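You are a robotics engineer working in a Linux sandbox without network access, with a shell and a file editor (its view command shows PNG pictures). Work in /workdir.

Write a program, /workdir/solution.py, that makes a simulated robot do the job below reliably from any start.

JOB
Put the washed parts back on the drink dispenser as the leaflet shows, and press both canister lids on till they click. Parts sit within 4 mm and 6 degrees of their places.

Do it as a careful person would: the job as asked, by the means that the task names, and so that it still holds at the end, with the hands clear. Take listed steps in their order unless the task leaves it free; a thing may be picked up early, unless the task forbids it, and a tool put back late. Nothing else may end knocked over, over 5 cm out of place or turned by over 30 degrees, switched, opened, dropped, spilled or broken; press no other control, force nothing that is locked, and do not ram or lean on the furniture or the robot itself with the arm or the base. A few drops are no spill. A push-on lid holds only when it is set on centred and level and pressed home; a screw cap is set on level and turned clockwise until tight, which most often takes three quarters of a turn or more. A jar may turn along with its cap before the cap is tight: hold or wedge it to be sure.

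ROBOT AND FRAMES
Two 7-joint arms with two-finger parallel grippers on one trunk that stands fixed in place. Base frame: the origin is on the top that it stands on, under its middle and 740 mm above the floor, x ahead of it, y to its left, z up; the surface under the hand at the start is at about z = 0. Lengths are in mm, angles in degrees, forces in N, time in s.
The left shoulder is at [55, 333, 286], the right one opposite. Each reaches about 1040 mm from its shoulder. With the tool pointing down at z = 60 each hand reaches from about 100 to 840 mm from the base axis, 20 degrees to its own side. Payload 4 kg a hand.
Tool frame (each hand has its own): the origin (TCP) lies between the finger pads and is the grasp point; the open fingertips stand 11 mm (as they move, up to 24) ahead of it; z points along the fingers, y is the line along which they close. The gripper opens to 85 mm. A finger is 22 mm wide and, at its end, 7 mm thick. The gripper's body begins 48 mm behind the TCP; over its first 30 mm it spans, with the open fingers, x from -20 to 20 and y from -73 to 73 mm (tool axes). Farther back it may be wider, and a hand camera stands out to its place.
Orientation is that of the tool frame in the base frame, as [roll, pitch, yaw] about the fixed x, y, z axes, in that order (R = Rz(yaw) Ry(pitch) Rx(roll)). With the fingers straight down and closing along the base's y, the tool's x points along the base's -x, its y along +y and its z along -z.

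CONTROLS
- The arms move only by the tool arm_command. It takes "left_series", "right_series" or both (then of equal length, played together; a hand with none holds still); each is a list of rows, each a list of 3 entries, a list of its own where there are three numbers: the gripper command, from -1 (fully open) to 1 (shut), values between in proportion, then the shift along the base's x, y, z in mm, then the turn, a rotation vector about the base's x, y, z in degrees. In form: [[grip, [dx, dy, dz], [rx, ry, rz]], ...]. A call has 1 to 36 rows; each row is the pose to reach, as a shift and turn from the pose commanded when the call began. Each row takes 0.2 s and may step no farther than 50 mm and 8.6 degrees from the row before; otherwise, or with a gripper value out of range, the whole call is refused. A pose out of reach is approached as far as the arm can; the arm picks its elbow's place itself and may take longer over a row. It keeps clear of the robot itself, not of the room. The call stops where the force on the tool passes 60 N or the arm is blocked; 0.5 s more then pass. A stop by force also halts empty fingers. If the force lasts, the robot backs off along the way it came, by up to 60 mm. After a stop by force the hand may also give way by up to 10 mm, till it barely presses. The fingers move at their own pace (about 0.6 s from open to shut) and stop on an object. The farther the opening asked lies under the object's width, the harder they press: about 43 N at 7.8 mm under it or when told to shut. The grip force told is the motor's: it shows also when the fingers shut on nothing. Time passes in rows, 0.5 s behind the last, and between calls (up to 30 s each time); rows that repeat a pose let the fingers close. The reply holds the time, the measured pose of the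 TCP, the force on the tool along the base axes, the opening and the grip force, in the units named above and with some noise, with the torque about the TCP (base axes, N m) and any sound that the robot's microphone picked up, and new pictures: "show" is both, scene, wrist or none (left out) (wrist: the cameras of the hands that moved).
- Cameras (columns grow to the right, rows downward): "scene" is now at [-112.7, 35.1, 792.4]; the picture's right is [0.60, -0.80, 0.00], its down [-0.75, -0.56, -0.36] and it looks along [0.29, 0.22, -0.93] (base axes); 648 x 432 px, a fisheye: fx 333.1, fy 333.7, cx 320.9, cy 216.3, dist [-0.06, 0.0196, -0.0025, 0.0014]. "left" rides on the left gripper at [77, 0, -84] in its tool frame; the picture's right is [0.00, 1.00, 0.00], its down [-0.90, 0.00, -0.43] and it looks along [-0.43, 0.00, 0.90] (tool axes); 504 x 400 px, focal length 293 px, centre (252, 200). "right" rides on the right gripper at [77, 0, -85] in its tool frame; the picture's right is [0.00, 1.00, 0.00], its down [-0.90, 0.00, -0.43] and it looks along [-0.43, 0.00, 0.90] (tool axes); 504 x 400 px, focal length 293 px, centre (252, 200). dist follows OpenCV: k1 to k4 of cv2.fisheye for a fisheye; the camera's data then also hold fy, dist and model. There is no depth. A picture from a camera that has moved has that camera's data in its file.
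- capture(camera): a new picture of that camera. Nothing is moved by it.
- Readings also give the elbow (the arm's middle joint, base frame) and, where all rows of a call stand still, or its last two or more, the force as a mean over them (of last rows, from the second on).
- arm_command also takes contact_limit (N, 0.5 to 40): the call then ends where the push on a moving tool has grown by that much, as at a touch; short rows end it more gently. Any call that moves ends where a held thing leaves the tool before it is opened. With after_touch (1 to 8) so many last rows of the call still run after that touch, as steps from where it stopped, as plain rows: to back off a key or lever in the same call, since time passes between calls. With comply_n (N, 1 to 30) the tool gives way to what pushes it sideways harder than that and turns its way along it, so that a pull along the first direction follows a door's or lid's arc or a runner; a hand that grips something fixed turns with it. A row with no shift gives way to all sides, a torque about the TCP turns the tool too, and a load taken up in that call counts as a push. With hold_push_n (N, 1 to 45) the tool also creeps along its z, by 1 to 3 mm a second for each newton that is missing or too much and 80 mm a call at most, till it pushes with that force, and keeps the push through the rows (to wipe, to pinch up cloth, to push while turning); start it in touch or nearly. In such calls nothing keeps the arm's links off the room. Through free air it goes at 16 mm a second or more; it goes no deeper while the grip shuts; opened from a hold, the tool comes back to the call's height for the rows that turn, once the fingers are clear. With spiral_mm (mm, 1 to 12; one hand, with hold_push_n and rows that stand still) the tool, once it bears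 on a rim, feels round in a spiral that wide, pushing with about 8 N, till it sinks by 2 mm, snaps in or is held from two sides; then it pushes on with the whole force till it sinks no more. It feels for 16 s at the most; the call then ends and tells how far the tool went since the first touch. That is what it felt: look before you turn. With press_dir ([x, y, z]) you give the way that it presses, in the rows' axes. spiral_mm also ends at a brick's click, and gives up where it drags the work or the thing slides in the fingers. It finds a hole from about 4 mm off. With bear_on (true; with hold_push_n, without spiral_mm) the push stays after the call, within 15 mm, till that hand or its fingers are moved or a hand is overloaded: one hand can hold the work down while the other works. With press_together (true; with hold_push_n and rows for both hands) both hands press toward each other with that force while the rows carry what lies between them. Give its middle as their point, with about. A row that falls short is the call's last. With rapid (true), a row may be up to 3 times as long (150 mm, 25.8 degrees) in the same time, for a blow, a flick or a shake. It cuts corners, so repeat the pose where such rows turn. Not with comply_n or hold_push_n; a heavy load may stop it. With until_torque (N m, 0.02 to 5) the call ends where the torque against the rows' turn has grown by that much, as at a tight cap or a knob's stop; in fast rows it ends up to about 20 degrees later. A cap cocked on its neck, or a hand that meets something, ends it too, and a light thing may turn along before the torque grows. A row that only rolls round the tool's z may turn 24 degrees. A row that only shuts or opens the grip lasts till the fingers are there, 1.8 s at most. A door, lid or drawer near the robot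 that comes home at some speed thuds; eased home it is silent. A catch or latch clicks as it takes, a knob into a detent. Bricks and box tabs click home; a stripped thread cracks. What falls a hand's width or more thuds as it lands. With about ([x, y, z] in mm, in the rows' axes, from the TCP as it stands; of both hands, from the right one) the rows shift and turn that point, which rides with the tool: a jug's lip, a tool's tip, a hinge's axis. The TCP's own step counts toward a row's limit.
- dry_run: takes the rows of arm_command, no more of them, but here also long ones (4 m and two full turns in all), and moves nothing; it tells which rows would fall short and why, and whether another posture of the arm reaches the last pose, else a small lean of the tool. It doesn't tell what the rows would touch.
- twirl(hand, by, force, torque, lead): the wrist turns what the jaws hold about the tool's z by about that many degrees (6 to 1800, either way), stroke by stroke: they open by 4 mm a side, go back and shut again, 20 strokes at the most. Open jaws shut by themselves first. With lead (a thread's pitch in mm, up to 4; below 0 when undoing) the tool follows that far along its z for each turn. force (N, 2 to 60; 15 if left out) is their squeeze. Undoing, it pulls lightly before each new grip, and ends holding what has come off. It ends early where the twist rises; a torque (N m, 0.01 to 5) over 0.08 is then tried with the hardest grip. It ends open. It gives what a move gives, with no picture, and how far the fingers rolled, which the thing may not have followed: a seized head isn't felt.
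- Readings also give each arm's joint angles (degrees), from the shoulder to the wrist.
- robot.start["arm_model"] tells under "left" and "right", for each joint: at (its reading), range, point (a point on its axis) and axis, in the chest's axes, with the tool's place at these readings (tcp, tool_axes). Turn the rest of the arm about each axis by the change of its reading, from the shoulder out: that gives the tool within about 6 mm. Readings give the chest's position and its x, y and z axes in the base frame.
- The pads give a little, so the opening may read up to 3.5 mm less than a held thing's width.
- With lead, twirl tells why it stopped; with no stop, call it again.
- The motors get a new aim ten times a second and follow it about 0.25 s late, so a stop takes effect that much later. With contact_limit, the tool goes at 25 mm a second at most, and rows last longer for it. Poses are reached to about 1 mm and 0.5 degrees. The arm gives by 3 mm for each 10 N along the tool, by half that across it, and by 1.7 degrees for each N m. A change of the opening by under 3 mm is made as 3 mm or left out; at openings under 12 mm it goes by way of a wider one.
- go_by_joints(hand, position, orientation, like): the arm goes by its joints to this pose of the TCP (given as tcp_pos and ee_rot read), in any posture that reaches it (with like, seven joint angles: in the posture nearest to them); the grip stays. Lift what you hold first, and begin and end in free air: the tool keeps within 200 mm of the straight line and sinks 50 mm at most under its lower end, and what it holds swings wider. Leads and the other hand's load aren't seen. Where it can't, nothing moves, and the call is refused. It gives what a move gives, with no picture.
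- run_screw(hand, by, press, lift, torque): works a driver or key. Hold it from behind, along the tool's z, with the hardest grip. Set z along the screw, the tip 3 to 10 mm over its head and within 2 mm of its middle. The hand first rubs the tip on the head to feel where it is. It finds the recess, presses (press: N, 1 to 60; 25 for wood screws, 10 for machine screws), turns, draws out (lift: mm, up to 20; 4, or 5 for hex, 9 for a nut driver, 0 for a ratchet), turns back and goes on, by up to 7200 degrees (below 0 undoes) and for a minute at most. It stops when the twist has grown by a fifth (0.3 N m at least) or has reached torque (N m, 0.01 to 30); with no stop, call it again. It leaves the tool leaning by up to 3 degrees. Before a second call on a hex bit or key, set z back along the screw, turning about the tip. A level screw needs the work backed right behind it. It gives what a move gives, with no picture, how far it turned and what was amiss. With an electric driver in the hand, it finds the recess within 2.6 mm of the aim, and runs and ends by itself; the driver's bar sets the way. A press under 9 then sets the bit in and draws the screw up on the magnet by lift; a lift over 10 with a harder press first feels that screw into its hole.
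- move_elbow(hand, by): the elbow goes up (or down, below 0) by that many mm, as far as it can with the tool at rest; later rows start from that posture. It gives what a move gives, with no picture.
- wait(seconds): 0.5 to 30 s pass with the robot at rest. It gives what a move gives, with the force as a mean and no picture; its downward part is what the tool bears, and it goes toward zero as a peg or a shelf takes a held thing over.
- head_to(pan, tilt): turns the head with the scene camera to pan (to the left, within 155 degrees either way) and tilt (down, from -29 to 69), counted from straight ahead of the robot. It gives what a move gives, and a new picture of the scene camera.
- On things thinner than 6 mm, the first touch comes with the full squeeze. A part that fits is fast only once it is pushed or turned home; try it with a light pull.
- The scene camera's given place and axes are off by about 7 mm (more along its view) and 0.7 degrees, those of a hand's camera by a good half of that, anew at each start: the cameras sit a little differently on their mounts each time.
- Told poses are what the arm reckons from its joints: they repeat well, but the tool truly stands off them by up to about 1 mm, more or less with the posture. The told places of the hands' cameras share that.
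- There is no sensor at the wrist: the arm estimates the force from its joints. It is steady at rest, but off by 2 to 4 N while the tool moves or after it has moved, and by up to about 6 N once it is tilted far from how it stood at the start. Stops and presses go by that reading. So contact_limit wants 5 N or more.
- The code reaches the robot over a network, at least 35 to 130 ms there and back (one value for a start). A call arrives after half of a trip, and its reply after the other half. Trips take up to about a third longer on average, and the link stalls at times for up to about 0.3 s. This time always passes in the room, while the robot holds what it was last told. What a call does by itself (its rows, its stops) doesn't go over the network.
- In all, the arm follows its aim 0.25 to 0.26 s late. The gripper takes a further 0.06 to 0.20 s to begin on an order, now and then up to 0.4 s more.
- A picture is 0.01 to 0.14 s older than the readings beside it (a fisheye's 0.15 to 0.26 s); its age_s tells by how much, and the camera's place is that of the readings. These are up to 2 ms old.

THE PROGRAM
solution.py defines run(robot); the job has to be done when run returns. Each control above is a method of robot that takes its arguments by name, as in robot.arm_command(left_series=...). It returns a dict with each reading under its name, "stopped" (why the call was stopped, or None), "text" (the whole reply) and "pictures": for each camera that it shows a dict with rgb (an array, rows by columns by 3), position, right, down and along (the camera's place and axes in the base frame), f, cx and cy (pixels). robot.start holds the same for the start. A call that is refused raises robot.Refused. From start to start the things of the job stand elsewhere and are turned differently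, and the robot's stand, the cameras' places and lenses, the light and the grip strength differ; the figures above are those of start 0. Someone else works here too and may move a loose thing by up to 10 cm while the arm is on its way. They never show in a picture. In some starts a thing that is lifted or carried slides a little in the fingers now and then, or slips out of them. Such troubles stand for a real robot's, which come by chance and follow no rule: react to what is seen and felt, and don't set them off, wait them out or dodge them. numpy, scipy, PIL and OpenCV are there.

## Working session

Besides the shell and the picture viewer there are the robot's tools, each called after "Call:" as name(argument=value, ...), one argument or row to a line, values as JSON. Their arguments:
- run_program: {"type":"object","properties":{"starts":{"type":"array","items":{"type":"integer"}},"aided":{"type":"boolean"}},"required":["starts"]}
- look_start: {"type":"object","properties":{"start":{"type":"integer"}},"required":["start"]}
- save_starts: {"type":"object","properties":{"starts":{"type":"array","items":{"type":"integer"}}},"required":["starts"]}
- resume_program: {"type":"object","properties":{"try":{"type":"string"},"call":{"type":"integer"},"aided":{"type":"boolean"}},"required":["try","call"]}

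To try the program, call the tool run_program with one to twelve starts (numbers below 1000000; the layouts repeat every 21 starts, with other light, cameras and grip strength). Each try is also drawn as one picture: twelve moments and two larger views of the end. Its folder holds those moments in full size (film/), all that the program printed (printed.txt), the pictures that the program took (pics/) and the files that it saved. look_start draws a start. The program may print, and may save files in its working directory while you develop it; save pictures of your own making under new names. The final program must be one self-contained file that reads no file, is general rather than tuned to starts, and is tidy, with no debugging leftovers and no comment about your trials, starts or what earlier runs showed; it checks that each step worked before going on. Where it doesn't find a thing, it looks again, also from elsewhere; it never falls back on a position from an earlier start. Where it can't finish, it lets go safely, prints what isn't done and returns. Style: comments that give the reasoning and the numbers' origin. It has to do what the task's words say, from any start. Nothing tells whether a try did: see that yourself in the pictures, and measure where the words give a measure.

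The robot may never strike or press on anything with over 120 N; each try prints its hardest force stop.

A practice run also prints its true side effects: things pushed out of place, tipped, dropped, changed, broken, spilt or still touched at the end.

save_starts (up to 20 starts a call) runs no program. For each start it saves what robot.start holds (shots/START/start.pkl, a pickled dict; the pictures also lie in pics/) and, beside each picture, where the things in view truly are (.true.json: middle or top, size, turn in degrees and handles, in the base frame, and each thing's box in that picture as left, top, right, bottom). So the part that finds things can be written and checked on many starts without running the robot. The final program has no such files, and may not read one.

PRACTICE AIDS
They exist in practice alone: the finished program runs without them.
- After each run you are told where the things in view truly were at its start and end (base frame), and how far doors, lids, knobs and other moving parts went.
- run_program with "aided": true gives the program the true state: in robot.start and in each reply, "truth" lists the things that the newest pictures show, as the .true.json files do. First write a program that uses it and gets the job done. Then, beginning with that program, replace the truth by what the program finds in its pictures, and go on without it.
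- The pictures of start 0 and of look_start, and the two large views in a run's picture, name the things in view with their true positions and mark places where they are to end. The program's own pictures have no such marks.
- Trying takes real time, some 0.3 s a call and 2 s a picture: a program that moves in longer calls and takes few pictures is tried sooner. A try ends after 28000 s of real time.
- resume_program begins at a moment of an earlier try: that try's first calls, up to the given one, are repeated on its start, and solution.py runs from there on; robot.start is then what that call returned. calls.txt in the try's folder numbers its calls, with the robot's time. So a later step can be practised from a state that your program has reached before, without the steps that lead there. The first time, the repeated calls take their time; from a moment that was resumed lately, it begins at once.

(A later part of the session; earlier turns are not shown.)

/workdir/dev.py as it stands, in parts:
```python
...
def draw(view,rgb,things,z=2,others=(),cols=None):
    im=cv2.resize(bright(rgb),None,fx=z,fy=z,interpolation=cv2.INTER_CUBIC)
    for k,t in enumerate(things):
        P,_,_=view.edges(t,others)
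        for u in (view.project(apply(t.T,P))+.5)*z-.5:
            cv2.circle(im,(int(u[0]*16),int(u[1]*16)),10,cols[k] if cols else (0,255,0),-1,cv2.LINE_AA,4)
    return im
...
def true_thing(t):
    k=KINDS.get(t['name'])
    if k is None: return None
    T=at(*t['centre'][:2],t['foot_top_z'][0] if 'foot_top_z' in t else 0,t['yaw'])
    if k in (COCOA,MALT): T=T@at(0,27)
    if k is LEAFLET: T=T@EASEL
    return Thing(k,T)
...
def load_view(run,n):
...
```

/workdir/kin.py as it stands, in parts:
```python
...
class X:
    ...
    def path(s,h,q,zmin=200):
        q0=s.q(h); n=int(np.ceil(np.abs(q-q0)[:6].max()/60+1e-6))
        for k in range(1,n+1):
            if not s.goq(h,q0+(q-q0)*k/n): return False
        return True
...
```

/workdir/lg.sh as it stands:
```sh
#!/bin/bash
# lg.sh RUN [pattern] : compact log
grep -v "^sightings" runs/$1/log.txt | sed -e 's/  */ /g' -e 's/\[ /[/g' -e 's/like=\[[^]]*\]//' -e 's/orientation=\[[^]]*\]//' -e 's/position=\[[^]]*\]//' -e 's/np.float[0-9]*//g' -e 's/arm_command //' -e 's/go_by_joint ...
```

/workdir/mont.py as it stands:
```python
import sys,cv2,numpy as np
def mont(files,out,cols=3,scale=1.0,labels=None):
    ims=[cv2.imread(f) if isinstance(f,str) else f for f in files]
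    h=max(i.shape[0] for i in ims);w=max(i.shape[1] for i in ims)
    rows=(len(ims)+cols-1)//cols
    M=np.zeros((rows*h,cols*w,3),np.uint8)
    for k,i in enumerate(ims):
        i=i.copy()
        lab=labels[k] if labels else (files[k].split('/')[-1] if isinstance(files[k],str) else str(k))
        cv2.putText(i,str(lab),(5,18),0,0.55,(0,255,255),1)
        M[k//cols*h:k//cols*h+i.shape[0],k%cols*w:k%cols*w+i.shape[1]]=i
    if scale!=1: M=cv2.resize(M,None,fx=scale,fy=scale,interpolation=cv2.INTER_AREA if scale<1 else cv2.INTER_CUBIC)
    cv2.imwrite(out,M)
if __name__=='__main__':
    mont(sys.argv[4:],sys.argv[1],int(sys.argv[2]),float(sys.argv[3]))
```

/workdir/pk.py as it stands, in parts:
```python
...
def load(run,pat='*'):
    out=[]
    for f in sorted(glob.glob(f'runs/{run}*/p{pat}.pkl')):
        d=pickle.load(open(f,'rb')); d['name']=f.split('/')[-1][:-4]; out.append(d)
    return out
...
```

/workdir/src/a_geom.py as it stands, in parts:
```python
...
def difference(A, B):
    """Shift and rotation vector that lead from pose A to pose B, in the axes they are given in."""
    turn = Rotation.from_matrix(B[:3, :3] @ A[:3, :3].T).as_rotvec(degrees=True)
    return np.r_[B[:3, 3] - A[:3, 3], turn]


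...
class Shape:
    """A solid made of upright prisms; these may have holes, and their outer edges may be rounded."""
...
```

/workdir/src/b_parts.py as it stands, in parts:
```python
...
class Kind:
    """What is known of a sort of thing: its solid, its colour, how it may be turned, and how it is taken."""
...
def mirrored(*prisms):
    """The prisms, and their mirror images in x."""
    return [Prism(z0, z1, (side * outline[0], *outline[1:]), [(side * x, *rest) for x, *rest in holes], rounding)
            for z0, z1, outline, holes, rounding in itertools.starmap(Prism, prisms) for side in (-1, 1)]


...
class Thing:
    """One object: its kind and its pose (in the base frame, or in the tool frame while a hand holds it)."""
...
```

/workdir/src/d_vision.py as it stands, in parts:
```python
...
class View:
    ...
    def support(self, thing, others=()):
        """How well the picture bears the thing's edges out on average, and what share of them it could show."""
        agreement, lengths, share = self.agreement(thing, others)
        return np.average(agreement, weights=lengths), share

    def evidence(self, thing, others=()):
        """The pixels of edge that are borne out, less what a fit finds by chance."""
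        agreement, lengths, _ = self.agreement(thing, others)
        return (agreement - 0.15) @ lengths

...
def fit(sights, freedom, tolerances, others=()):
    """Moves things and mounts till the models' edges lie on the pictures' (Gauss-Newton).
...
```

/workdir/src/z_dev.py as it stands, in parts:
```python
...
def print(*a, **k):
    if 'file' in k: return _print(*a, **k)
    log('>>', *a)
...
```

```bash
cd /workdir; for s in 21 37 24; do ./lg.sh 022_start$s | tail -14 | cut -c1-330; echo; done
```

```text
 #398 856s right 3 rows to -0.51 [-1.5 -2.6 35.6] [0. 0. 0.] -> [324.2 253.3 308.8] q [66. 53. 0. 23. 0. 104. 115.] w 63.7 F [0.4 -1. -0.9] 
 #399 856s capture camera=right 
 view 135 right [247.7 251.5 392.8]
>> trials [(0, (0.76)), (1, (0.72)), (1, (0.66)), (1, (0.79)), (1, (0.62))]
>> sits [-0.9 1.2 0. 0. 0. 0.3] 0.76 0
 #400 858s right 4 rows to 1.00 [0. 0. 0.] [0. 0. 0.] -> [324.2 253.2 309. ] q [66. 53. 0. 23. 0. 104. 115.] w 0.0 F [0.6 -1.2 -0.4] 
 #401 858s right 2 rows to 1.00 [1.6 2.7 -13.8] [0. 0. 0.] cl=8 -> [325.8 255.5 295.8] q [66. 53. -0. 26. 0. 102. 115.] w 0.0 F [0.3 -0.5 0. ] 
 #402 864s right 20 rows to 1.00 [-0. 0.4 -19.6] [0. 0. 0.] cl=36 -> [325.9 255.5 292. ] q [65. 51. -0. 29. 0. 99. 115.] w 0.0 F [-0.2 -3. 19.4] 
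>> pressed [-0.2 -3. 19.4] 1
 #403 866s right 3 rows to 1.00 [-1.7 -2.2 16.8] [-0.7 0.3 -0. ] -> [323.6 254. 293.5] q [66. 53. -0. 25. 0. 102. 115.] w 0.0 F [0.2 -0.9 0.1] 
 #404 866s right 2 rows to 1.00 [-5.6 -6.8 19.3] [-0.1 -0. 0. ] cl=15 -> [318.4 246.9 312.1] q [66. 52. -0. 24. 1. 105. 115.] w 0.0 F [0.4 -1.1 -2.6] 
 #405 868s J left    -> [236.7 533.1 339.9] q [-50. -6. -1. 106. -0. 80. 3.] w 0.0 F [-0.8 0. 0.3] 
 #406 869s J right    -> [401. 62. 440.2] q [49. 32. 0. 38. -0. 110. 115.] w 0.0 F [0.5 -0.8 -0.8] 
>> All parts are in place.

 #453 799s left 3 rows to -0.51 [0. 0. 36.] [0. 0. 0.] -> [379.2 605.7 312.5] q [-35. 23. 1. 78. 6. 89. 36.] w 63.6 F [0.9 -0.5 -0.9] 
 #454 800s capture camera=left 
 view 157 left [469.7 605.6 380.4]
>> trials [(0, (0.81)), (1, (0.71)), (1, (0.71)), (1, (0.83)), (1, (0.65))]
>> sits [-0.7 1.1 0. -0. -0. -0.2] 0.81 0
 #455 801s left 4 rows to 1.00 [0. 0. 0.] [0. 0. 0.] -> [379.2 605.7 312.6] q [-35. 23. 1. 78. 6. 89. 36.] w 0.0 F [1. -0.7 -0.9] 
 #456 802s left 2 rows to 1.00 [-8.4 -0.4 -15.7] [0.1 -0.1 -0. ] cl=8 -> [370.8 605.7 296.9] q [-36. 22. 2. 82. 6. 86. 36.] w 0.0 F [-0.6 -3.2 -0.4] 
 #457 808s left 19 rows to 1.00 [0. -0.4 -19. ] [0.1 -0.1 -0. ] cl=36 -> [371.2 604.9 293.1] q [-36. 22. 2. 83. 6. 84. 36.] w 0.0 F [-5.1 -4.7 28.5] 
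>> pressed [-5.1 -4.7 28.5] 1
 #458 810s left 3 rows to 1.00 [8. 0.8 19.4] [-0.4 0.7 -0. ] -> [379.2 605.4 297.1] q [-35. 24. 2. 80. 6. 87. 36.] w 0.0 F [0.8 1.2 -1. ] 
 #459 811s left 2 rows to 1.00 [0.1 0. 24.2] [-0. -0. -0.] cl=15 -> [378.9 605.1 322. ] q [-35. 23. 2. 76. 6. 91. 36.] w 0.0 F [0.2 -0.3 0. ] 
 #460 812s J left    -> [544.3 517.5 340.4] q [-21. 29. -0. 61. 0. 90. 36.] w 0.0 F [0.5 1.1 0.4] 
 #461 813s J left    -> [545.3 516.3 240.1] q [-21. 32. -0. 76. 0. 73. 36.] w 0.0 F [1.9 -0.4 -0.1] 
>> All parts are in place.

 #341 679s left 3 rows to -0.51 [0. 0. 36.] [0. 0. 0.] -> [372.4 605.6 317.8] q [-51. 5. 6. 104. -24. 59. -113.] w 63.9 F [-0.2 0.3 -1.3] 
 #342 680s capture camera=left 
 view 122 left [262.5 609.8 372.1]
>> trials [(0, (0.61)), (1, (0.66)), (1, (0.6)), (1, (0.45)), (1, (0.24))]
>> sits [-0.2 0.5 -0. -0. -0. 0. ] 0.61 0
 #343 681s left 4 rows to 1.00 [0. 0. 0.] [0. 0. 0.] -> [372.5 605.5 317.1] q [-51. 5. 6. 104. -24. 59. -113.] w 0.0 F [-0.2 0.4 -1.2] 
 #344 682s left 2 rows to 1.00 [4.3 0.1 -19.5] [-0. 0. -0.1] cl=8 -> [377.7 605.8 298.2] q [-50. 6. 6. 107. -25. 56. -112.] w 0.0 F [1.3 0.3 0. ] 
 #345 687s left 20 rows to 1.00 [-0.9 -0.2 -19.6] [0.1 -0. -0.1] cl=36 -> [377.7 606.4 294.1] q [-50. 6. 6. 108. -26. 54. -111.] w 0.0 F [-0.4 -3.5 27.7] heard: snap
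>> pressed [-0.4 -3.5 27.7] 1
 #346 689s left 3 rows to 1.00 [-5.3 -0.8 23.7] [-0.5 0.7 0.1] -> [370.3 605. 302.2] q [-50. 6. 6. 106. -24. 58. -112.] w 0.0 F [0.9 1. -2. ] 
 #347 690s left 1 rows to 1.00 [0. -0.6 12.1] [-0. -0.1 -0.1] cl=15 -> [371.2 603.9 314.4] q [-50. 5. 6. 104. -23. 60. -114.] w 0.0 F [-0.2 0.5 -2.2] 
 #348 691s J left    -> [260. 510.2 339.9] q [-42. -6. 0. 106. 0. 80. -114.] w 0.0 F [0.4 2. 0.2] 
 #349 692s J left    -> [311.3 426.3 239.7] q [-31. 0. -10. 120. 0. 60. -114.] w 0.0 F [0.8 1.5 -0.7] 
>> All parts are in place.
```

```bash
cd /workdir; for s in 21 23 24 31 32 37; do echo $s; ./lg.sh 022_start$s "heard|cl=36" | sed -e 's/q \[[^]]*\]//' | cut -c1-260; done
```

```text
21
 #208 571s left 31 rows to 1.00 [-4. -10.7 361.8] [0.1 0.4 -0.4] -> [231. 830. 336.9]  w 0.0 F [-0.5 -0.2 0.2] stopped in row 27 (left hand): the held thing left the tool; the commanded pose is now the measured one heard: thud
 #370 815s left 20 rows to 1.00 [0.1 -0.8 -19.7] [0. -0.2 -0. ] cl=36 -> [325.8 346.4 290.1]  w 0.0 F [-9. 1.5 32.8] heard: snap
 #397 855s right 4 rows to -0.51 [0. 0. 0.] [0. 0. 0.] -> [325.4 255.8 274.3]  w 63.7 F [1.6 -1.1 -1.2] heard: snap
 #402 864s right 20 rows to 1.00 [-0. 0.4 -19.6] [0. 0. 0.] cl=36 -> [325.9 255.5 292. ]  w 0.0 F [-0.2 -3. 19.4] 
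23
 #306 585s left 20 rows to 1.00 [0.2 -0.3 -19.9] [-0.1 0.3 -0.1] cl=36 -> [326.1 395.7 292.1]  w 0.0 F [1.8 0.3 4. ] stopped in row 20 (left hand): the force on the tool changed by as much as was asked; the commanded pose now lies on the row's line, as far alo
 #331 618s left 19 rows to 1.00 [-0.2 0. -18.6] [-0. -0.2 -0. ] cl=36 -> [326. 304.7 292.2]  w 0.0 F [-1.5 0.2 4.3] stopped in row 19 (left hand): the force on the tool changed by as much as was asked; the commanded pose now lies on the row's line, as far alon
24
 #315 642s left 19 rows to 1.00 [0.1 -0.2 -18.6] [0.1 -0.1 -0. ] cl=36 -> [377.5 696. 291.7]  w 0.0 F [-4.5 -4. 24. ] heard: snap
 #345 687s left 20 rows to 1.00 [-0.9 -0.2 -19.6] [0.1 -0. -0.1] cl=36 -> [377.7 606.4 294.1]  w 0.0 F [-0.4 -3.5 27.7] heard: snap
31
 #324 631s left 19 rows to 1.00 [0.1 0.3 -18.8] [-0. -0.1 -0. ] cl=36 -> [375.9 294.8 290.8]  w 0.0 F [-6.2 -0.6 31.8] heard: snap
 #353 667s left 19 rows to 1.00 [0.4 -0.2 -18.7] [-0.1 -0.1 -0. ] cl=36 -> [376.1 204. 290.9]  w 0.0 F [-5.2 1.9 31.4] heard: snap
32
 #33 164s J left    -> [249. 186.3 156.8]  w 0.0 F [-1.6 -1.1 -0.5] stopped (left hand): the held thing left the tool; the commanded pose is now the measured one heard: thud
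 #67 247s left 14 rows to 1.00 [0.6 -0.2 163.5] [-0. 0.1 -0.2] -> [218.9 646. 226.6]  w 0.0 F [0.2 -1.2 -1.9] stopped in row 14 (left hand): the held thing left the tool; the commanded pose is now the measured one heard: thud
 #428 836s left 19 rows to 1.00 [-0.2 -0.1 -18.8] [0.1 -0.1 0. ] cl=36 -> [376.1 697. 290.5]  w 0.0 F [-2.4 -4.9 20.5] heard: snap
 #461 877s left 20 rows to 1.00 [-0.3 -0.3 -19.3] [0.1 0. 0. ] cl=36 -> [374.5 604.6 290.3]  w 0.0 F [-3.1 -2.6 25. ] heard: snap
37
 #379 690s J left    -> [424. 469.7 341.1]  w 3.6 F [1.2 -0.8 0.6] stopped (left hand): the held thing left the tool; the commanded pose is now the measured one heard: thud
 #398 716s J left    -> [437.3 473.5 241.5]  w 3.2 F [2.1 -1.4 3.3] stopped (left hand): the held thing left the tool; the commanded pose is now the measured one heard: thud
 #429 763s left 19 rows to 1.00 [-0.6 -0.2 -18.3] [0.1 -0. 0. ] cl=36 -> [376.8 694.4 290.6]  w 0.0 F [-0.7 -0.6 21.2] heard: snap
 #452 798s left 4 rows to -0.51 [0. 0. 0.] [0. 0. 0.] -> [378.8 605.6 279.6]  w 63.6 F [1. -0.2 0.9] heard: snap
 #457 808s left 19 rows to 1.00 [0. -0.4 -19. ] [0.1 -0.1 -0. ] cl=36 -> [371.2 604.9 293.1]  w 0.0 F [-5.1 -4.7 28.5] 
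```

```bash
cd /workdir; ./lg.sh 022_start21 | grep -A9 "#394 " | cut -c1-420; ./lg.sh 022_start37 | grep -A9 "#449 " | cut -c1-420; python3 - <<'E'
import pickle,glob
for run,ns in (('022_start21',range(120,136)),('022_start37',range(146,158))):
    for n in ns:
        d=pickle.load(open(f'/workdir/runs/{run}/v{n:03d}.pkl','rb'))
        print(run,n,[(t['centre'],t['foot_top_z'],t['tilt']) for t in d['truth'] if t['name']=='canister lid' and t['centre'][2]>200])
print([t for t in d['truth'] if t['name']=='canister lid'][0])
E
```

```text
 #394 851s right 2 rows to 1.00 [-0.6 0.4 -0.6] [-0. -0. -0.] cl=8 -> [324.6 256.2 289.5] q [66. 53. 0. 27. -0. 100. 115.] w 58.0 F [1.6 -0.7 -1.6] 
 #395 853s right 6 rows to 1.00 [0.7 -0.3 -15. ] [0. -0.1 -0. ] cl=8 -> [325.6 255.9 277.5] q [66. 52. 0. 31. -0. 97. 115.] w 58.0 F [1.2 -1.5 2.6] 
 #396 853s capture camera=right 
 view 134 right [249.1 254.1 361.5]
>> trials [(0, (0.77)), (1, (0.77)), (1, (0.42)), (2, (0.77)), (2, (0.57)), (2, (0.61)), (2, (0.77)), (3, (0.77)), (3, (0.61)), (3, (0.6)), (3, (0.59))]
measure 0.8s sup 0.77 in hand [0. -0.6 29.6] [-90. -0. -179.9] err ([0.2, -0. , -1.1, 0.5], 0) ('dispenser', [-1. , -0. , -0. , 0.1]) ('canister', [-0.5, -0.1, -0. , 0.5])
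>> canister lid peck 0 0 short [0.8 0. -0.1 0.1 0. 0. ]
 #397 855s right 4 rows to -0.51 [0. 0. 0.] [0. 0. 0.] -> [325.4 255.8 274.3] q [66. 52. 0. 32. -0. 97. 115.] w 63.7 F [1.6 -1.1 -1.2] heard: snap
 #398 856s right 3 rows to -0.51 [-1.5 -2.6 35.6] [0. 0. 0.] -> [324.2 253.3 308.8] q [66. 53. 0. 23. 0. 104. 115.] w 63.7 F [0.4 -1. -0.9] 
 #399 856s capture camera=right 
 #449 793s capture camera=left 
 view 155 left [469.6 605.2 358.8]
>> trials [(0, (0.59)), (1, (0.55)), (1, (0.26)), (2, (0.6)), (2, (0.56)), (2, (0.68)), (2, (0.44)), (3, (0.56)), (3, (0.55)), (3, (0.41)), (3, (0.55))]
measure 1.2s sup 0.59 in hand [0.1 -2.9 31.4] [-90. 0. -168.2] err ([-0.8, -0. , -1.4, -0.3], 0) ('dispenser', [0.5, -0.4, -0. , -0.2]) ('canister', [0.4, -0.7, -0. , -0.3])
 #450 795s left 5 rows to 1.00 [0.3 0.2 -14.6] [0.2 0. 0. ] cl=8 -> [378.9 605.7 279.6] q [-35. 24. 1. 82. 6. 83. 35.] w 58.0 F [-0.7 -1.3 5.6] 
 #451 796s capture camera=left 
 view 156 left [469.5 605.7 347.4]
>> trials [(0, (0.71)), (1, (0.71)), (1, (0.57)), (2, (0.7)), (2, (0.7)), (2, (0.69)), (2, (0.7)), (3, (0.69)), (3, (0.7)), (3, (0.43)), (3, (0.42))]
measure 0.8s sup 0.71 in hand [0.2 -2.7 31.4] [-90. 0. -168.2] err ([-0.8, -0.6, -0.8, -0.3], 0) ('dispenser', [0.2, -0.3, -0. , -0.2]) ('canister', [-0.3, -0.9, -0. , -0.3])
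>> canister lid peck 0 0 short [-0.5 0.5 0.2 -0.2 -0. -0. ]
022_start21 120 []
022_start21 121 [([323.0, 345.0, 293.0], [283.0, 303.0], 0)]
022_start21 122 [([325.0, 346.0, 270.0], [260.0, 279.0], 0)]
022_start21 123 [([325.0, 346.0, 271.0], [261.0, 280.0], 0)]
022_start21 124 [([324.0, 347.0, 271.0], [261.0, 280.0], 0)]
022_start21 125 [([325.0, 346.0, 259.0], [249.0, 268.0], 0)]
022_start21 126 [([325.0, 346.0, 259.0], [249.0, 268.0], 0)]
022_start21 127 [([325.0, 345.0, 258.0], [248.0, 267.0], 0)]
022_start21 128 [([325.0, 345.0, 258.0], [248.0, 267.0], 0)]
022_start21 129 [([325.0, 345.0, 258.0], [248.0, 267.0], 0)]
022_start21 130 [([324.0, 252.0, 293.0], [284.0, 303.0], 0), ([325.0, 345.0, 258.0], [248.0, 267.0], 0)]
022_start21 131 [([325.0, 255.0, 271.0], [261.0, 281.0], 0), ([325.0, 345.0, 258.0], [248.0, 267.0], 0)]
022_start21 132 [([325.0, 256.0, 270.0], [261.0, 280.0], 0), ([325.0, 345.0, 258.0], [248.0, 267.0], 0)]
022_start21 133 [([326.0, 256.0, 271.0], [262.0, 281.0], 0), ([325.0, 345.0, 258.0], [248.0, 267.0], 0)]
022_start21 134 [([326.0, 256.0, 259.0], [249.0, 268.0], 0), ([325.0, 345.0, 258.0], [248.0, 267.0], 0)]
022_start21 135 [([326.0, 256.0, 259.0], [249.0, 268.0], 0), ([325.0, 345.0, 258.0], [248.0, 267.0], 0)]
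022_start37 146 []
022_start37 147 [([375.0, 694.0, 293.0], [284.0, 303.0], 0)]
022_start37 148 [([376.0, 695.0, 271.0], [261.0, 280.0], 0)]
022_start37 149 [([376.0, 695.0, 259.0], [249.0, 269.0], 0)]
022_start37 150 [([376.0, 695.0, 259.0], [249.0, 268.0], 0)]
022_start37 151 [([375.0, 694.0, 258.0], [248.0, 267.0], 0)]
022_start37 152 [([375.0, 694.0, 258.0], [248.0, 267.0], 0)]
022_start37 153 [([375.0, 694.0, 258.0], [248.0, 267.0], 0)]
022_start37 154 [([375.0, 694.0, 258.0], [248.0, 267.0], 0), ([375.0, 605.0, 294.0], [284.0, 304.0], 0)]
022_start37 155 [([375.0, 694.0, 258.0], [248.0, 267.0], 0), ([377.0, 605.0, 271.0], [261.0, 280.0], 0)]
022_start37 156 [([375.0, 694.0, 258.0], [248.0, 267.0], 0), ([377.0, 606.0, 259.0], [249.0, 268.0], 0)]
022_start37 157 [([375.0, 694.0, 258.0], [248.0, 267.0], 0), ([377.0, 606.0, 259.0], [249.0, 268.0], 0)]
{'name': 'canister lid', 'centre': [375.0, 694.0, 258.0], 'size': [58.0, 84.0, 19.0], 'yaw': -90.0, 'tilt': 0, 'foot_top_z': [248.0, 267.0]}
```

```bash
cd /workdir; cat src/[a-y]_*.py > solution.py; cat >> solution.py <<'E'
def run(robot):
    def show(r):
        print(r['left_tcp_pos'], r['left_wrist_force'], r['left_gripper_width'], r['stopped'], re.findall('heard:.*', r['text']))
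        r = robot.capture(camera='left'); print('   ', [(t['name'], t['centre'], t['foot_top_z']) for t in r['truth'] if 'canister' in t['name']])
    def go(rows, **k): show(robot.arm_command(left_series=[[g, list(s), [0, 0, 0]] for g, s in rows], show='none', **k))
    go([(1, (0, 0, 0))] * 12, hold_push_n=45, press_dir=[0, 0, -1])
    go([(1, (0, 0, 25)), (1, (0, 0, 50)), (1, (0, 0, 50))])
    r = robot.arm_command(left_series=[[-0.8, [0, 0, 0], [0, 0, 0]]] * 4, show='none')
    d = np.array([378.9, 605.6, 279.6]) - r['left_tcp_pos']
    go([(-0.8, (d * k / 4).tolist()) for k in (1, 2, 3, 4)], contact_limit=8)
    go([(1, (0, 0, 0))] * 4)
    go([(1, (0, 0, 5)), (1, (0, 0, 10)), (1, (0, 0, 15))])
E
grep -n "^45[5-9]" runs/022_start37/calls.txt | cut -c1-150
```

```text
455:455 860.1 s arm_command
456:456 861.6 s arm_command
457:457 866.0 s arm_command
458:458 867.3 s arm_command
459:459 869.0 s arm_command
```

Call:
resume_program(
  try="022_start37",
  call=457,
  aided=true,
)

```text
start 37: the program ran to its end; ended at 879 s after 11 calls; force stops 0; side effects: canister lid is still touched; picture: runs/023_start37/film.png
truly, at the start (base frame, mm): drip pan middle [220.0, 222.0, 12.0], turned -11.0 degrees; cup grid middle [271.0, 376.0, 11.0], turned 5.0 degrees; bowl bridge middle [296.0, 490.0, 13.0], turned 3.0 degrees; mixing funnel middle [88.0, 761.0, 23.0], turned 148.0 degrees; steam hood middle [409.0, 1078.0, 10.0], turned -10.0 degrees; cocoa canister middle [479.0, 890.0, 45.0], turned -106.0 degrees; powder rotor middle [166.0, 931.0, 37.0], turned 37.0 degrees; mixing funnel middle [605.0, 888.0, 23.0], turned 27.0 degrees; steam hood middle [317.0, 1081.0, 10.0], turned 6.0 degrees; malt canister middle [306.0,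 884.0, 45.0], turned -91.0 degrees; powder rotor middle [450.0, 993.0, 37.0], turned 113.0 degrees; canister lid middle [456.0, 184.0, 10.0], turned 146.0 degrees; canister lid middle [151.0, 61.0, 10.0], turned 24.0 degrees; tiffin lid middle [365.0, 2.0, 10.0], turned -90.0 degrees; drink dispenser middle [320.0, 650.0, 87.0], turned -90.0 degrees; tiffin handle middle [358.0, -165.0, 21.0], turned -90.0 degrees
truly, at the end (base frame, mm): drip pan middle [271.0, 651.0, 24.0], turned 90.0 degrees; cup grid middle [270.0, 651.0, 38.0], turned 89.0 degrees; bowl bridge middle [287.0, 650.0, 138.0], turned 90.0 degrees; cocoa canister middle [348.0, 694.0, 210.0], turned -90.0 degrees; steam hood middle [288.0, 696.0, 161.0], turned -10.0 degrees; malt canister middle [349.0, 606.0, 225.0], turned -90.0 degrees; canister lid middle [375.0, 694.0, 258.0], turned -90.0 degrees; canister lid middle [376.0, 606.0, 274.0], turned 90.0 degrees; drink dispenser middle [320.0, 650.0, 87.0], turned -90.0 degrees; leaflet middle [659.0, 450.0, 133.0], turned -81.0 degrees
[370.8, 605.3, 293.1] [-8.2, -6.7, 45.0] 0.0 None []
    [('cocoa canister', [348.0, 694.0, 210.0], [165.0, 255.0]), ('malt canister', [350.0, 606.0, 210.0], [165.0, 255.0]), ('canister lid', [375.0, 694.0, 258.0], [248.0, 267.0]), ('canister lid', [377.0, 607.0, 259.0], [249.0, 268.0])]
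[371.2, 604.8, 319.3] [1.1, -0.4, 0.5] 0.0 None []
    [('cocoa canister', [348.0, 694.0, 210.0], [165.0, 255.0]), ('malt canister', [350.0, 606.0, 210.0], [165.0, 255.0]), ('canister lid', [375.0, 694.0, 258.0], [248.0, 267.0]), ('canister lid', [377.0, 606.0, 259.0], [249.0, 268.0])]
[378.8, 605.4, 278.9] [0.0, -1.1, -1.2] 76.8 None []
    [('cocoa canister', [348.0, 694.0, 210.0], [165.0, 255.0]), ('malt canister', [350.0, 606.0, 210.0], [165.0, 255.0]), ('canister lid', [375.0, 694.0, 258.0], [248.0, 267.0]), ('canister lid', [377.0, 606.0, 259.0], [249.0, 268.0])]
[378.9, 605.9, 279.5] [0.2, -0.7, -0.9] 58.0 None []
    [('cocoa canister', [348.0, 694.0, 210.0], [165.0, 255.0]), ('malt canister', [349.0, 606.0, 210.0], [165.0, 255.0]), ('canister lid', [375.0, 694.0, 258.0], [248.0, 267.0]), ('canister lid', [377.0, 606.0, 259.0], [249.0, 268.0])]
[378.5, 605.4, 294.9] [0.2, 0.9, -2.5] 58.0 None []
    [('cocoa canister', [348.0, 694.0, 210.0], [165.0, 255.0]), ('malt canister', [349.0, 606.0, 225.0], [180.0, 270.0]), ('canister lid', [375.0, 694.0, 258.0], [248.0, 267.0]), ('canister lid', [376.0, 606.0, 274.0], [265.0, 284.0])]
```

```bash
cd /workdir; ./lg.sh 022_start28 "FOUND|^ +cup|refresh|below|not where|fallen|PLAN|view" | sed -n '/PLAN.*cup/,$p' | cut -c1-190 | head -40; echo; ./lg.sh 022_start37 "refresh|below|not where|fallen|PLAN|view" | sed -n '/PLAN.*cup/,$p' | cut -c1-190 | head -24
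```

```text
PLAN 0.5s ('left', 'cup grid', 48, [-0. , -10. , 32.6], [0.0, 0.74, -0.67], [57.7, 50.7, 0. , 135.1, 38.2, 43.3, -4.8], [-107. , 45.4, 0. , 137.8, -76. , 47.1, 4.3])
 view 22 left [223.3 201.4 142.2]
refresh 0.2s False cup grid [226.5 320.6 0. ] [0.09, 0.52] ([-1.5, 1.6, 0. , 0.5], 0)
>> the cup grid is not where it was
 view 23 right [306.4 52.7 482.8]
 view 24 left [355.9 258.4 393.3]
fallen 24.4s 0.22 ([227.2, 319.8, 0. ], [0.0, -0.0, 1.0], ([-0.8, 0.8, 0. , 0.5], 0))
PLAN 0.7s ('left', 'cup grid', 50, [-0. , -10. , 32.6], [0.0, 0.74, -0.67], [57.7, 50.7, 0. , 134.9, 38. , 43.5, -4.6], [-107. , 45.4, 0. , 137.8, -76. , 47.1, 4.3])
 view 25 left [90.5 598.7 213.1]
preview ('dispenser', [0.1, -0.3, -0. , 0. ]) ('pan', [1.5, -0.5, -0. , 0.2])
 view 26 left [223.6 200.4 143. ]
refresh 0.8s False cup grid [227.2 319.8 0. ] [0.21, 0.53] ([-0.8, 0.8, 0. , 0.5], 0)
>> the cup grid is not where it was
 view 27 right [306. 52.9 407.6]
 view 28 left [355.9 258.3 393.7]
fallen 55.4s 0.21 ([226.8, 319.6, 0. ], [0.0, -0.0, 1.0], ([-1.2, 0.6, 0. , 0.5], 0))
PLAN 1.0s ('left', 'cup grid', 50, [-0. , -10. , 32.6], [0.0, 0.74, -0.67], [57.8, 50.7, 0. , 134.9, 38. , 43.5, -4.6], [-106.8, 45.4, 0. , 137.9, -76.2, 47.1, 4.4])
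 view 29 left [91.3 598.4 213. ]
preview ('dispenser', [0.3, -0.3, -0. , 0. ]) ('pan', [1.8, -0.6, -0. , 0.1])
 view 30 left [223.7 200. 142.4]
refresh 0.6s False cup grid [226.8 319.6 0. ] [0.12, 0.53] ([-1.2, 0.6, 0. , 0.5], 0)
>> the cup grid is not where it was
 view 31 right [306.3 53.2 407.9]
 view 32 left [355.6 258.6 393.5]
fallen 37.4s 0.27 ([227. , 319.7, 0. ], [0.0, -0.0, 1.0], ([-1. , 0.7, 0. , 0.5], 0))
PLAN 0.7s ('left', 'cup grid', 50, [-0. , -10. , 32.6], [0.0, 0.74, -0.67], [57.7, 50.7, 0. , 134.9, 38. , 43.5, -4.6], [-106.8, 45.4, 0. , 138. , -76.3, 47.1, 4.4])
 view 33 left [92.2 598.3 212.7]
preview ('dispenser', [0.2, -0.8, -0. , 0.2]) ('pan', [2. , -0.8, -0. , 0.1])
 view 34 left [223.7 200.3 142. ]
refresh 0.3s False cup grid [227. 319.7 0. ] [0.15, 0.53] ([-1. , 0.7, 0. , 0.5], 0)
>> the cup grid is not where it was
 view 35 right [305. 52.7 407.3]
 view 36 left [355.8 258.6 393.7]
fallen 25.2s 0.27 ([227.1, 319.6, 0. ], [0.0, -0.0, 1.0], ([-0.9, 0.6, 0. , 0.5], 0))
PLAN 0.5s ('left', 'cup grid', 50, [-0. , -10. , 32.6], [0.0, 0.74, -0.67], [57.7, 50.7, 0. , 134.9, 38. , 43.5, -4.6], [-106.9, 45.5, 0. , 138.2, -76.6, 47. , 4.8])
 view 37 left [91.7 596.9 212.5]
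preview ('dispenser', [0.1, -0.5, -0. , 0.1]) ('pan', [1.6, -0.7, -0. , 0. ])
 view 38 left [223.2 200.7 142.5]
refresh 0.4s False cup grid [227.1 319.6 0. ] [0.22, 0.53] ([-0.9, 0.6, 0. , 0.5], 0)
>> the cup grid is not where it was

PLAN 0.5s ('left', 'cup grid', 37, [-0. , -5.5, 34.9], [0.0, 0.41, -0.91], [-41.8, 34.9, 0. , 140.4, -46. , 27. , -8.2], [-76.3, 32.4, 0. , 128.1, -61.2, 26.9, -46.1])
 view 20 left [261.8 483.2 196.3]
refresh 0.5s True cup grid [272.1 374.5 0. ] [0.65, 1.0] ([1.1, -1.5, 0. , 0.1], 0)
 view 21 left [262.1 482.5 105.6]
>> below ((0.33809648174991414), (0.9807383627608347)) [-0.4 -0.5 0. 0. -0. -0.2]
 view 22 left [262.2 481.9 82.8]
>> below ((0.2639987659330699), (0.8741935483870967)) [-0.3 -1.2 0. -0. 0. -0.2]
>> the cup grid is not where it was
PLAN 0.8s ('left', 'cup grid', 37, [-0. , -5.5, 34.9], [0.0, 0.41, -0.91], [-41.4, 34.9, 0. , 140.5, -46.1, 27. , -8.1], [-76.3, 32.4, 0. , 128.1, -61.2, 26.9, -46.1])
 view 23 left [153.4 650.4 265.5]
preview ('dispenser', [-0.1, 0.4, -0. , -0.1]) ('pan', [-0.2, 0.1, -0. , -0.4])
 view 24 left [262.5 482.2 195.5]
refresh 0.9s True cup grid [272.2 374.6 0. ] [0.64, 1.0] ([1.2, -1.4, 0. , -0. ], 0)
 view 25 left [262. 482.7 106.3]
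>> below ((0.3507407220299046), (0.985553772070626)) [-0.3 -0.5 0. 0. 0. -0.4]
 view 26 left [264.2 482.3 81.5]
>> below ((0.25828613064771494), (0.8725490196078431)) [-0.4 -0.7 0. -0. 0. -0.2]
>> the cup grid is not where it was
PLAN 0.9s ('left', 'cup grid', 37, [-0. , -5.5, 34.9], [0.0, 0.41, -0.91], [-41.3, 34.9, 0. , 140.4, -45.8, 27. , -8.3], [-76.5, 32.4, 0. , 128.1, -61.3, 26.8, -46.1])
 view 27 left [152.8 651. 266.3]
preview ('dispenser', [0.1, 0.6, -0. , -0.2]) ('pan', [-0.2, 0.4, -0. , -0.4])
 view 28 left [262.7 482.1 196.1]
refresh 0.6s True cup grid [272.1 374.4 0. ] [0.64, 1.0] ([1.1, -1.6, 0. , 0.1], 0)
 view 29 left [262.1 481.9 106.7]
```

```bash
cd /workdir; cat > /tmp/t28.py <<'E'
import sys; sys.path.insert(0,'/workdir')
from dev import *
# overlay of the true pose of a kind: t28 KINDNAME run:view ...
ims=[]
for a in sys.argv[2:]:
    run,n=a.split(':'); v=load_view(run,int(n)); th=[true_thing(t) for t in v.truth if t['name'].endswith(sys.argv[1])]
    others=[t for t in v.things if t.kind is not th[0].kind]
    for t in th: print(a,v.support(t,others),v.evidence(t,others))
    ims.append(draw(v,v.rgb,th,2,others))
cv2.imwrite('v/a.png',np.hstack(ims) if len(ims)<3 else np.vstack([np.hstack(ims[:2]),np.hstack(ims[2:4])]))
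E
python3 /tmp/t28.py grid 022_start28:26 022_start37:22
```

```text
022_start28:26 (np.float64(0.33665717815796675), np.float64(0.5063694267515924)) 616.4806271432099
022_start37:22 (np.float64(0.17459175624327636), np.float64(0.8838709677419355)) 167.36317552148844
```

View /workdir/v/a.png

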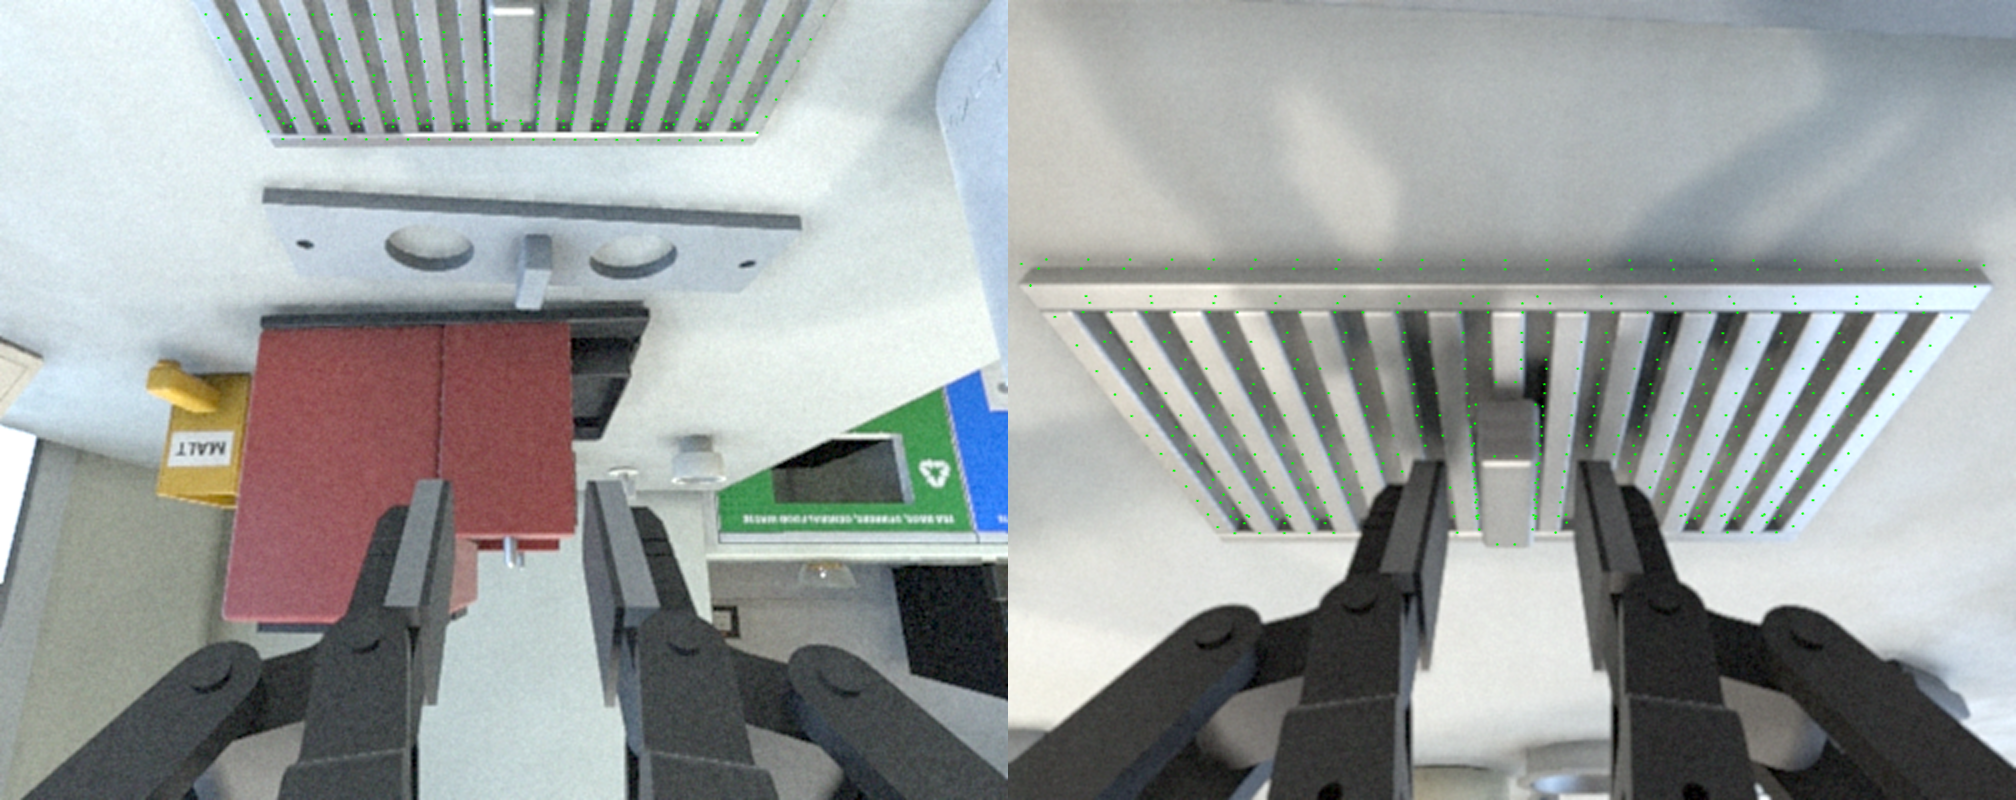

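```bash
cd /workdir; cat > /tmp/t29.py <<'E'
import sys; sys.path.insert(0,'/workdir')
from dev import *
views=[]
for run in glob.glob('/workdir/runs/022*'):
    run=os.path.basename(run); c=0
    for f in sorted(glob.glob(f'/workdir/runs/{run}/v*.pkl')):
        d=pickle.load(open(f,'rb'))
        if d['side']=='scene' or any(h[0]==d['side'] and h[4] for h in d['hands']): continue
        t=[t for t in d['truth'] or [] if t['name']=='cup grid' and t['centre'][2]<13 and norm(np.array(t['centre'])-d['told'][:3,3])<170]
        if t and c<3:
            v=load_view(run,int(f[-7:-4])); g=true_thing(t[0])
            if v.support(g)[1]>0.45: views.append((v,g.T,f[-24:])); c+=1
print(len(views))
def model(p):
    L,W,t,pitch,sw,sl,hw,hl,hh,r=p
    return Kind('g',Shape((0,t,(0,0,L,W),[(pitch*k,0,sw,sl) for k in np.arange(-6.5,7)]),(t,hh,(0,0,hw,hl),(),r),step=7))
def score(p,fr=[2,2,.7,.2,.2,1],show=False):
    k=model(p); s=[]
    for v,T,n in views:
        g=Thing(k,T); fit([(g,v)],{g:fr},[5,3,2,2,1.5,1.5]); s.append(v.support(g)[0])
        if show: print(n,'%.2f'%s[-1],difference(T,g.T))
    return np.mean(s)
p=np.array([162,92,2.5,11.2,5,80.4,12,36,21,2.]); print('flat',score(p,[2,2,0,0,0,1])); best=score(p); print(best)
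for rnd,scale in enumerate((1,.5)):
    for i,st in enumerate([.5,.5,.4,.04,.3,.5,.4,.6,.5,.6]):
        for sg in (1,-1):
            while True:
                q=p.copy(); q[i]+=sg*st*scale; s=score(q)
                if s>best+1e-3: p,best=q,s
                else: break
    print(p.round(2).tolist(),best,flush=True)
score(p,show=True); print('flat',score(p,[2,2,0,0,0,1]))
E
time python3 /tmp/t29.py
```

```text
15
flat 0.3977390222324339
0.5001934826226596
[162.0, 90.5, 4.5, 11.16, 5.6, 79.9, 12.0, 36.0, 21.0, 2.6] 0.6432144852835915
[161.75, 91.0, 4.7, 11.16, 5.6, 79.9, 12.0, 36.0, 21.0, 2.6] 0.6539474059388953
uns/022_start23/v019.pkl 0.71 [-0.6 -0.4  0.2 -0.2  0.   0.7]
uns/022_start23/v020.pkl 0.70 [-0.4 -0.3  0.1 -0.2 -0.   0.7]
uns/022_start32/v040.pkl 0.70 [-0.6  0.3 -0.1 -0.   0.   0.1]
uns/022_start32/v041.pkl 0.68 [-0.6  0.3  0.1  0.  -0.   0.1]
uns/022_start37/v021.pkl 0.61 [ 0.6 -0.2  0.1 -0.1 -0.2  0. ]
uns/022_start37/v022.pkl 0.60 [ 0.7 -0.7  0.3 -0.  -0.1  0.1]
uns/022_start37/v025.pkl 0.61 [ 0.9 -0.2  0.1 -0.2 -0.2 -0. ]
uns/022_start24/v020.pkl 0.69 [ 0.9 -0.4 -0.4  0.  -0.1  0.5]
uns/022_start24/v021.pkl 0.68 [ 0.9 -0.2 -0.5  0.1 -0.1  0.5]
uns/022_start21/v026.pkl 0.69 [-0.5  0.3 -0.3 -0.   0.1 -0.2]
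uns/022_start21/v027.pkl 0.68 [-0.7  0.3 -0.  -0.1  0.1 -0.2]
uns/022_start28/v015.pkl 0.57 [-0.1 -0.1  0.4  0.  -0.1  0.5]
uns/022_start31/v010.pkl 0.63 [ 0.8 -0.7  0.1  0.1 -0.1  0.2]
uns/022_start31/v011.pkl 0.59 [ 1.1 -0.9  0.1  0.  -0.1  0.1]
uns/022_start31/v020.pkl 0.67 [ 1.3 -0.4 -0.1 -0.1 -0.1  0.4]
flat 0.6448364719902187
real	0m20.088s
user	0m16.948s
sys	0m0.373s
```

```bash
cd /workdir; cat > /tmp/t30.py <<'E'
import sys; sys.path.insert(0,'/workdir')
from dev import *
from multiprocessing import Pool
M={
'cup grid':(lambda L,W,t,pitch,sw,sl,hw,hl,hh,r,r0:Shape((0,t,(0,0,L,W),[(pitch*k,0,sw,sl) for k in np.arange(-6.5,7)],r0),(t,hh,(0,0,hw,hl),(),r),step=7),[162,91.5,4.7,11.15,5.6,80,12,36,21,2.5,0.5],[.5,.5,.4,.04,.3,.5,.4,.6,.5,.6,.4]),
'drip pan':(lambda L,W,H,fl,wall,r0,r1,lz,lw,l0:Shape((0,fl,(0,0,L,W),(),r0),(fl,H,(0,0,L,W),[(0,0,L-2*wall,W-2*wall)],r1),*mirrored((l0,lz,(L/2-wall-lw/2,0,lw,W-2*wall))),step=5),[172,102,24,2,2.5,2.5,1,15.5,5.5,2],[.5,.5,.5,.5,.3,.8,.5,.5,.4,3]),
'bowl bridge':(lambda L,W,t,R,r,hw,hl,hh,r0,r1,x0:Shape((0,t,(0,0,L,W),[(x,0,rr) for x,rr in((-45,R),(45,R),(-x0,r),(x0,r))],r0),(t,hh,(0,0,hw,hl),(),r1)),[216,56,8,19.4,3.5,12,36,26,.8,2,98],[.5,.5,.4,.3,.3,.4,.6,.5,.4,.6,.4]),
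'mixing funnel':(lambda r0,h0,ri,R,h1,Ri,H,a,b:Shape((0,h0,(0,0,r0),[(0,0,ri)],a),(h0,h1,(0,0,R),[(0,0,ri)],b),(h1,H,(0,0,R),[(0,0,Ri)]),step=3),[17,20,12.9,27,26.6,24,46,1,3],[.3,.6,.3,.2,.6,.3,.4,.5,.8]),
'steam hood':(lambda r0,h0,ri,R,h1,r2,h2,H,ri2,a:Shape((0,h0,(0,0,r0),[(0,0,ri)]),(h0,h1,(0,0,R),[(0,0,ri2)],a),(h2,H,(0,0,r2),[(0,0,ri2)]),step=3),[23,8,12.7,27,18,25.2,19.6,20,13,0.01],[.3,.5,.3,.2,.5,.3,.3,.3,.3,.5]),
'powder rotor':(lambda R,h0,r,H,z0,z1,L,t,a,b,c:Shape((0,h0,(0,0,R),(),b),(h0,H,(0,0,r),(),c),(z0,z1,(0,0,L,t),(),a),(z0,z1,(0,0,t,L),(),a),step=3),[21,4.5,6,73,18.2,39.2,40,3,.6,.01,.01],[.3,.5,.2,.5,.8,.6,.6,.3,.4,.5,.5]),
'canister':(lambda L,W,H,fl,wall,r,s0,s1,sw,sl,sr,ph,pr:Shape((0,fl,(0,0,L,W),(),r),(fl,H,(0,0,L,W),[(0,0,L-2*wall,W-2*wall)],r),(s0,s1,(0,-W/2-sl/2,sw,sl),(),sr),(fl,ph,(0,0,pr))),[58,84,90,5,3,.6,15,30,20,54,2,17,2],[.4,.4,.5,.8,.3,.4,.6,.6,.4,.6,.6,1,.4]),
'canister lid':(lambda l,w,h,L,W,H,r:Shape((0,h,(0,0,l,w)),(h,H,(0,0,L,W),(),r),step=3),[50,76,7,58,84,19,2.5],[.8,.8,.5,.3,.3,.4,.6]),
}
def job(name):
    views=[]
    for run in glob.glob('/workdir/runs/02[12]*'):
        run=os.path.basename(run); c=0
        for f in sorted(glob.glob(f'/workdir/runs/{run}/v*.pkl')):
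            d=pickle.load(open(f,'rb'))
            if d['side']=='scene' or any(h[0]==d['side'] and h[4] for h in d['hands']): continue
            t=[t for t in d['truth'] or [] if t['name'].endswith(name) and t['foot_top_z'][0]<1 and t['tilt']<1 and norm(np.array(t['centre'])-d['told'][:3,3])<230]
            if t and c<3:
                v=load_view(run,int(f[-7:-4])); g=true_thing(t[0]); v.oth=[o for o in v.things if norm((o.T-g.T)[:3,3])>30]
                if v.support(g,v.oth)[1]>0.45: views.append((v,g.T)); c+=1; size=t[0]['size']
    make,p,steps=M[name]; p=np.array(p,float)
    def score(p):
        k=Kind('g',make(*p)); s=[]
        for v,T in views:
            g=Thing(k,T); fit([(g,v)],{g:[2,2,.5,.1,.1,2]},[4,2,1.5],v.oth); s.append(v.support(g,v.oth)[0])
        return np.mean(s)
    first=best=score(p); p0=p.copy()
    for scale in (1,.5):
        for i,st in enumerate(steps):
            for sg in (1,-1):
                for _ in range(5):
                    q=p.copy(); q[i]+=sg*st*scale
                    if q[i]<0: break
                    s=score(q)
                    if s>best+2e-3: p,best=q,s
                    else: break
    return f'{name} {size} n={len(views)} {first:.3f} -> {best:.3f}\n  {p0.round(2).tolist()}\n  {p.round(2).tolist()}'
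with Pool(2) as P:
    for r in P.imap(job,M): print(r,flush=True)
E
time python3 /tmp/t30.py
```

```text
cup grid [162.0, 92.0, 21.0] n=31 0.639 -> 0.646
  [162.0, 91.5, 4.7, 11.15, 5.6, 80.0, 12.0, 36.0, 21.0, 2.5, 0.5]
  [161.75, 91.5, 4.7, 11.17, 5.6, 80.0, 12.0, 36.0, 21.0, 2.5, 0.1]
drip pan [172.0, 102.0, 24.0] n=33 0.489 -> 0.536
  [172.0, 102.0, 24.0, 2.0, 2.5, 2.5, 1.0, 15.5, 5.5, 2.0]
  [173.0, 102.0, 24.0, 2.5, 2.5, 2.5, 1.5, 15.0, 5.7, 5.0]
bowl bridge [216.0, 56.0, 26.0] n=26 0.628 -> 0.654
  [216.0, 56.0, 8.0, 19.4, 3.5, 12.0, 36.0, 26.0, 0.8, 2.0, 98.0]
  [216.0, 56.0, 7.6, 19.4, 3.5, 12.0, 36.0, 26.0, 0.0, 2.0, 98.0]
mixing funnel [54.0, 54.0, 46.0] n=28 0.584 -> 0.602
  [17.0, 20.0, 12.9, 27.0, 26.6, 24.0, 46.0, 1.0, 3.0]
  [17.0, 20.6, 12.9, 27.2, 27.2, 24.0, 46.0, 1.0, 3.0]
steam hood [54.0, 54.0, 20.0] n=29 0.535 -> 0.598
  [23.0, 8.0, 12.7, 27.0, 18.0, 25.2, 19.6, 20.0, 13.0, 0.01]
  [23.0, 7.5, 13.0, 27.1, 18.0, 25.2, 19.75, 20.0, 12.85, 0.26]
powder rotor [42.0, 42.0, 73.0] n=29 0.455 -> 0.505
  [21.0, 4.5, 6.0, 73.0, 18.2, 39.2, 40.0, 3.0, 0.6, 0.01, 0.01]
  [21.0, 4.5, 6.1, 71.75, 18.2, 39.8, 40.0, 3.0, 1.0, 0.01, 0.51]
canister [58.0, 138.0, 90.0] n=30 0.621 -> 0.621
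  [58.0, 84.0, 90.0, 5.0, 3.0, 0.6, 15.0, 30.0, 20.0, 54.0, 2.0, 17.0, 2.0]
  [58.0, 84.0, 90.0, 5.0, 3.0, 0.6, 15.0, 30.0, 20.0, 54.0, 2.0, 17.0, 2.0]
canister lid [58.0, 84.0, 19.0] n=30 0.769 -> 0.803
  [50.0, 76.0, 7.0, 58.0, 84.0, 19.0, 2.5]
  [46.0, 76.0, 6.25, 58.0, 84.0, 18.6, 3.1]
real	1m22.913s
user	2m33.771s
sys	0m1.677s
```

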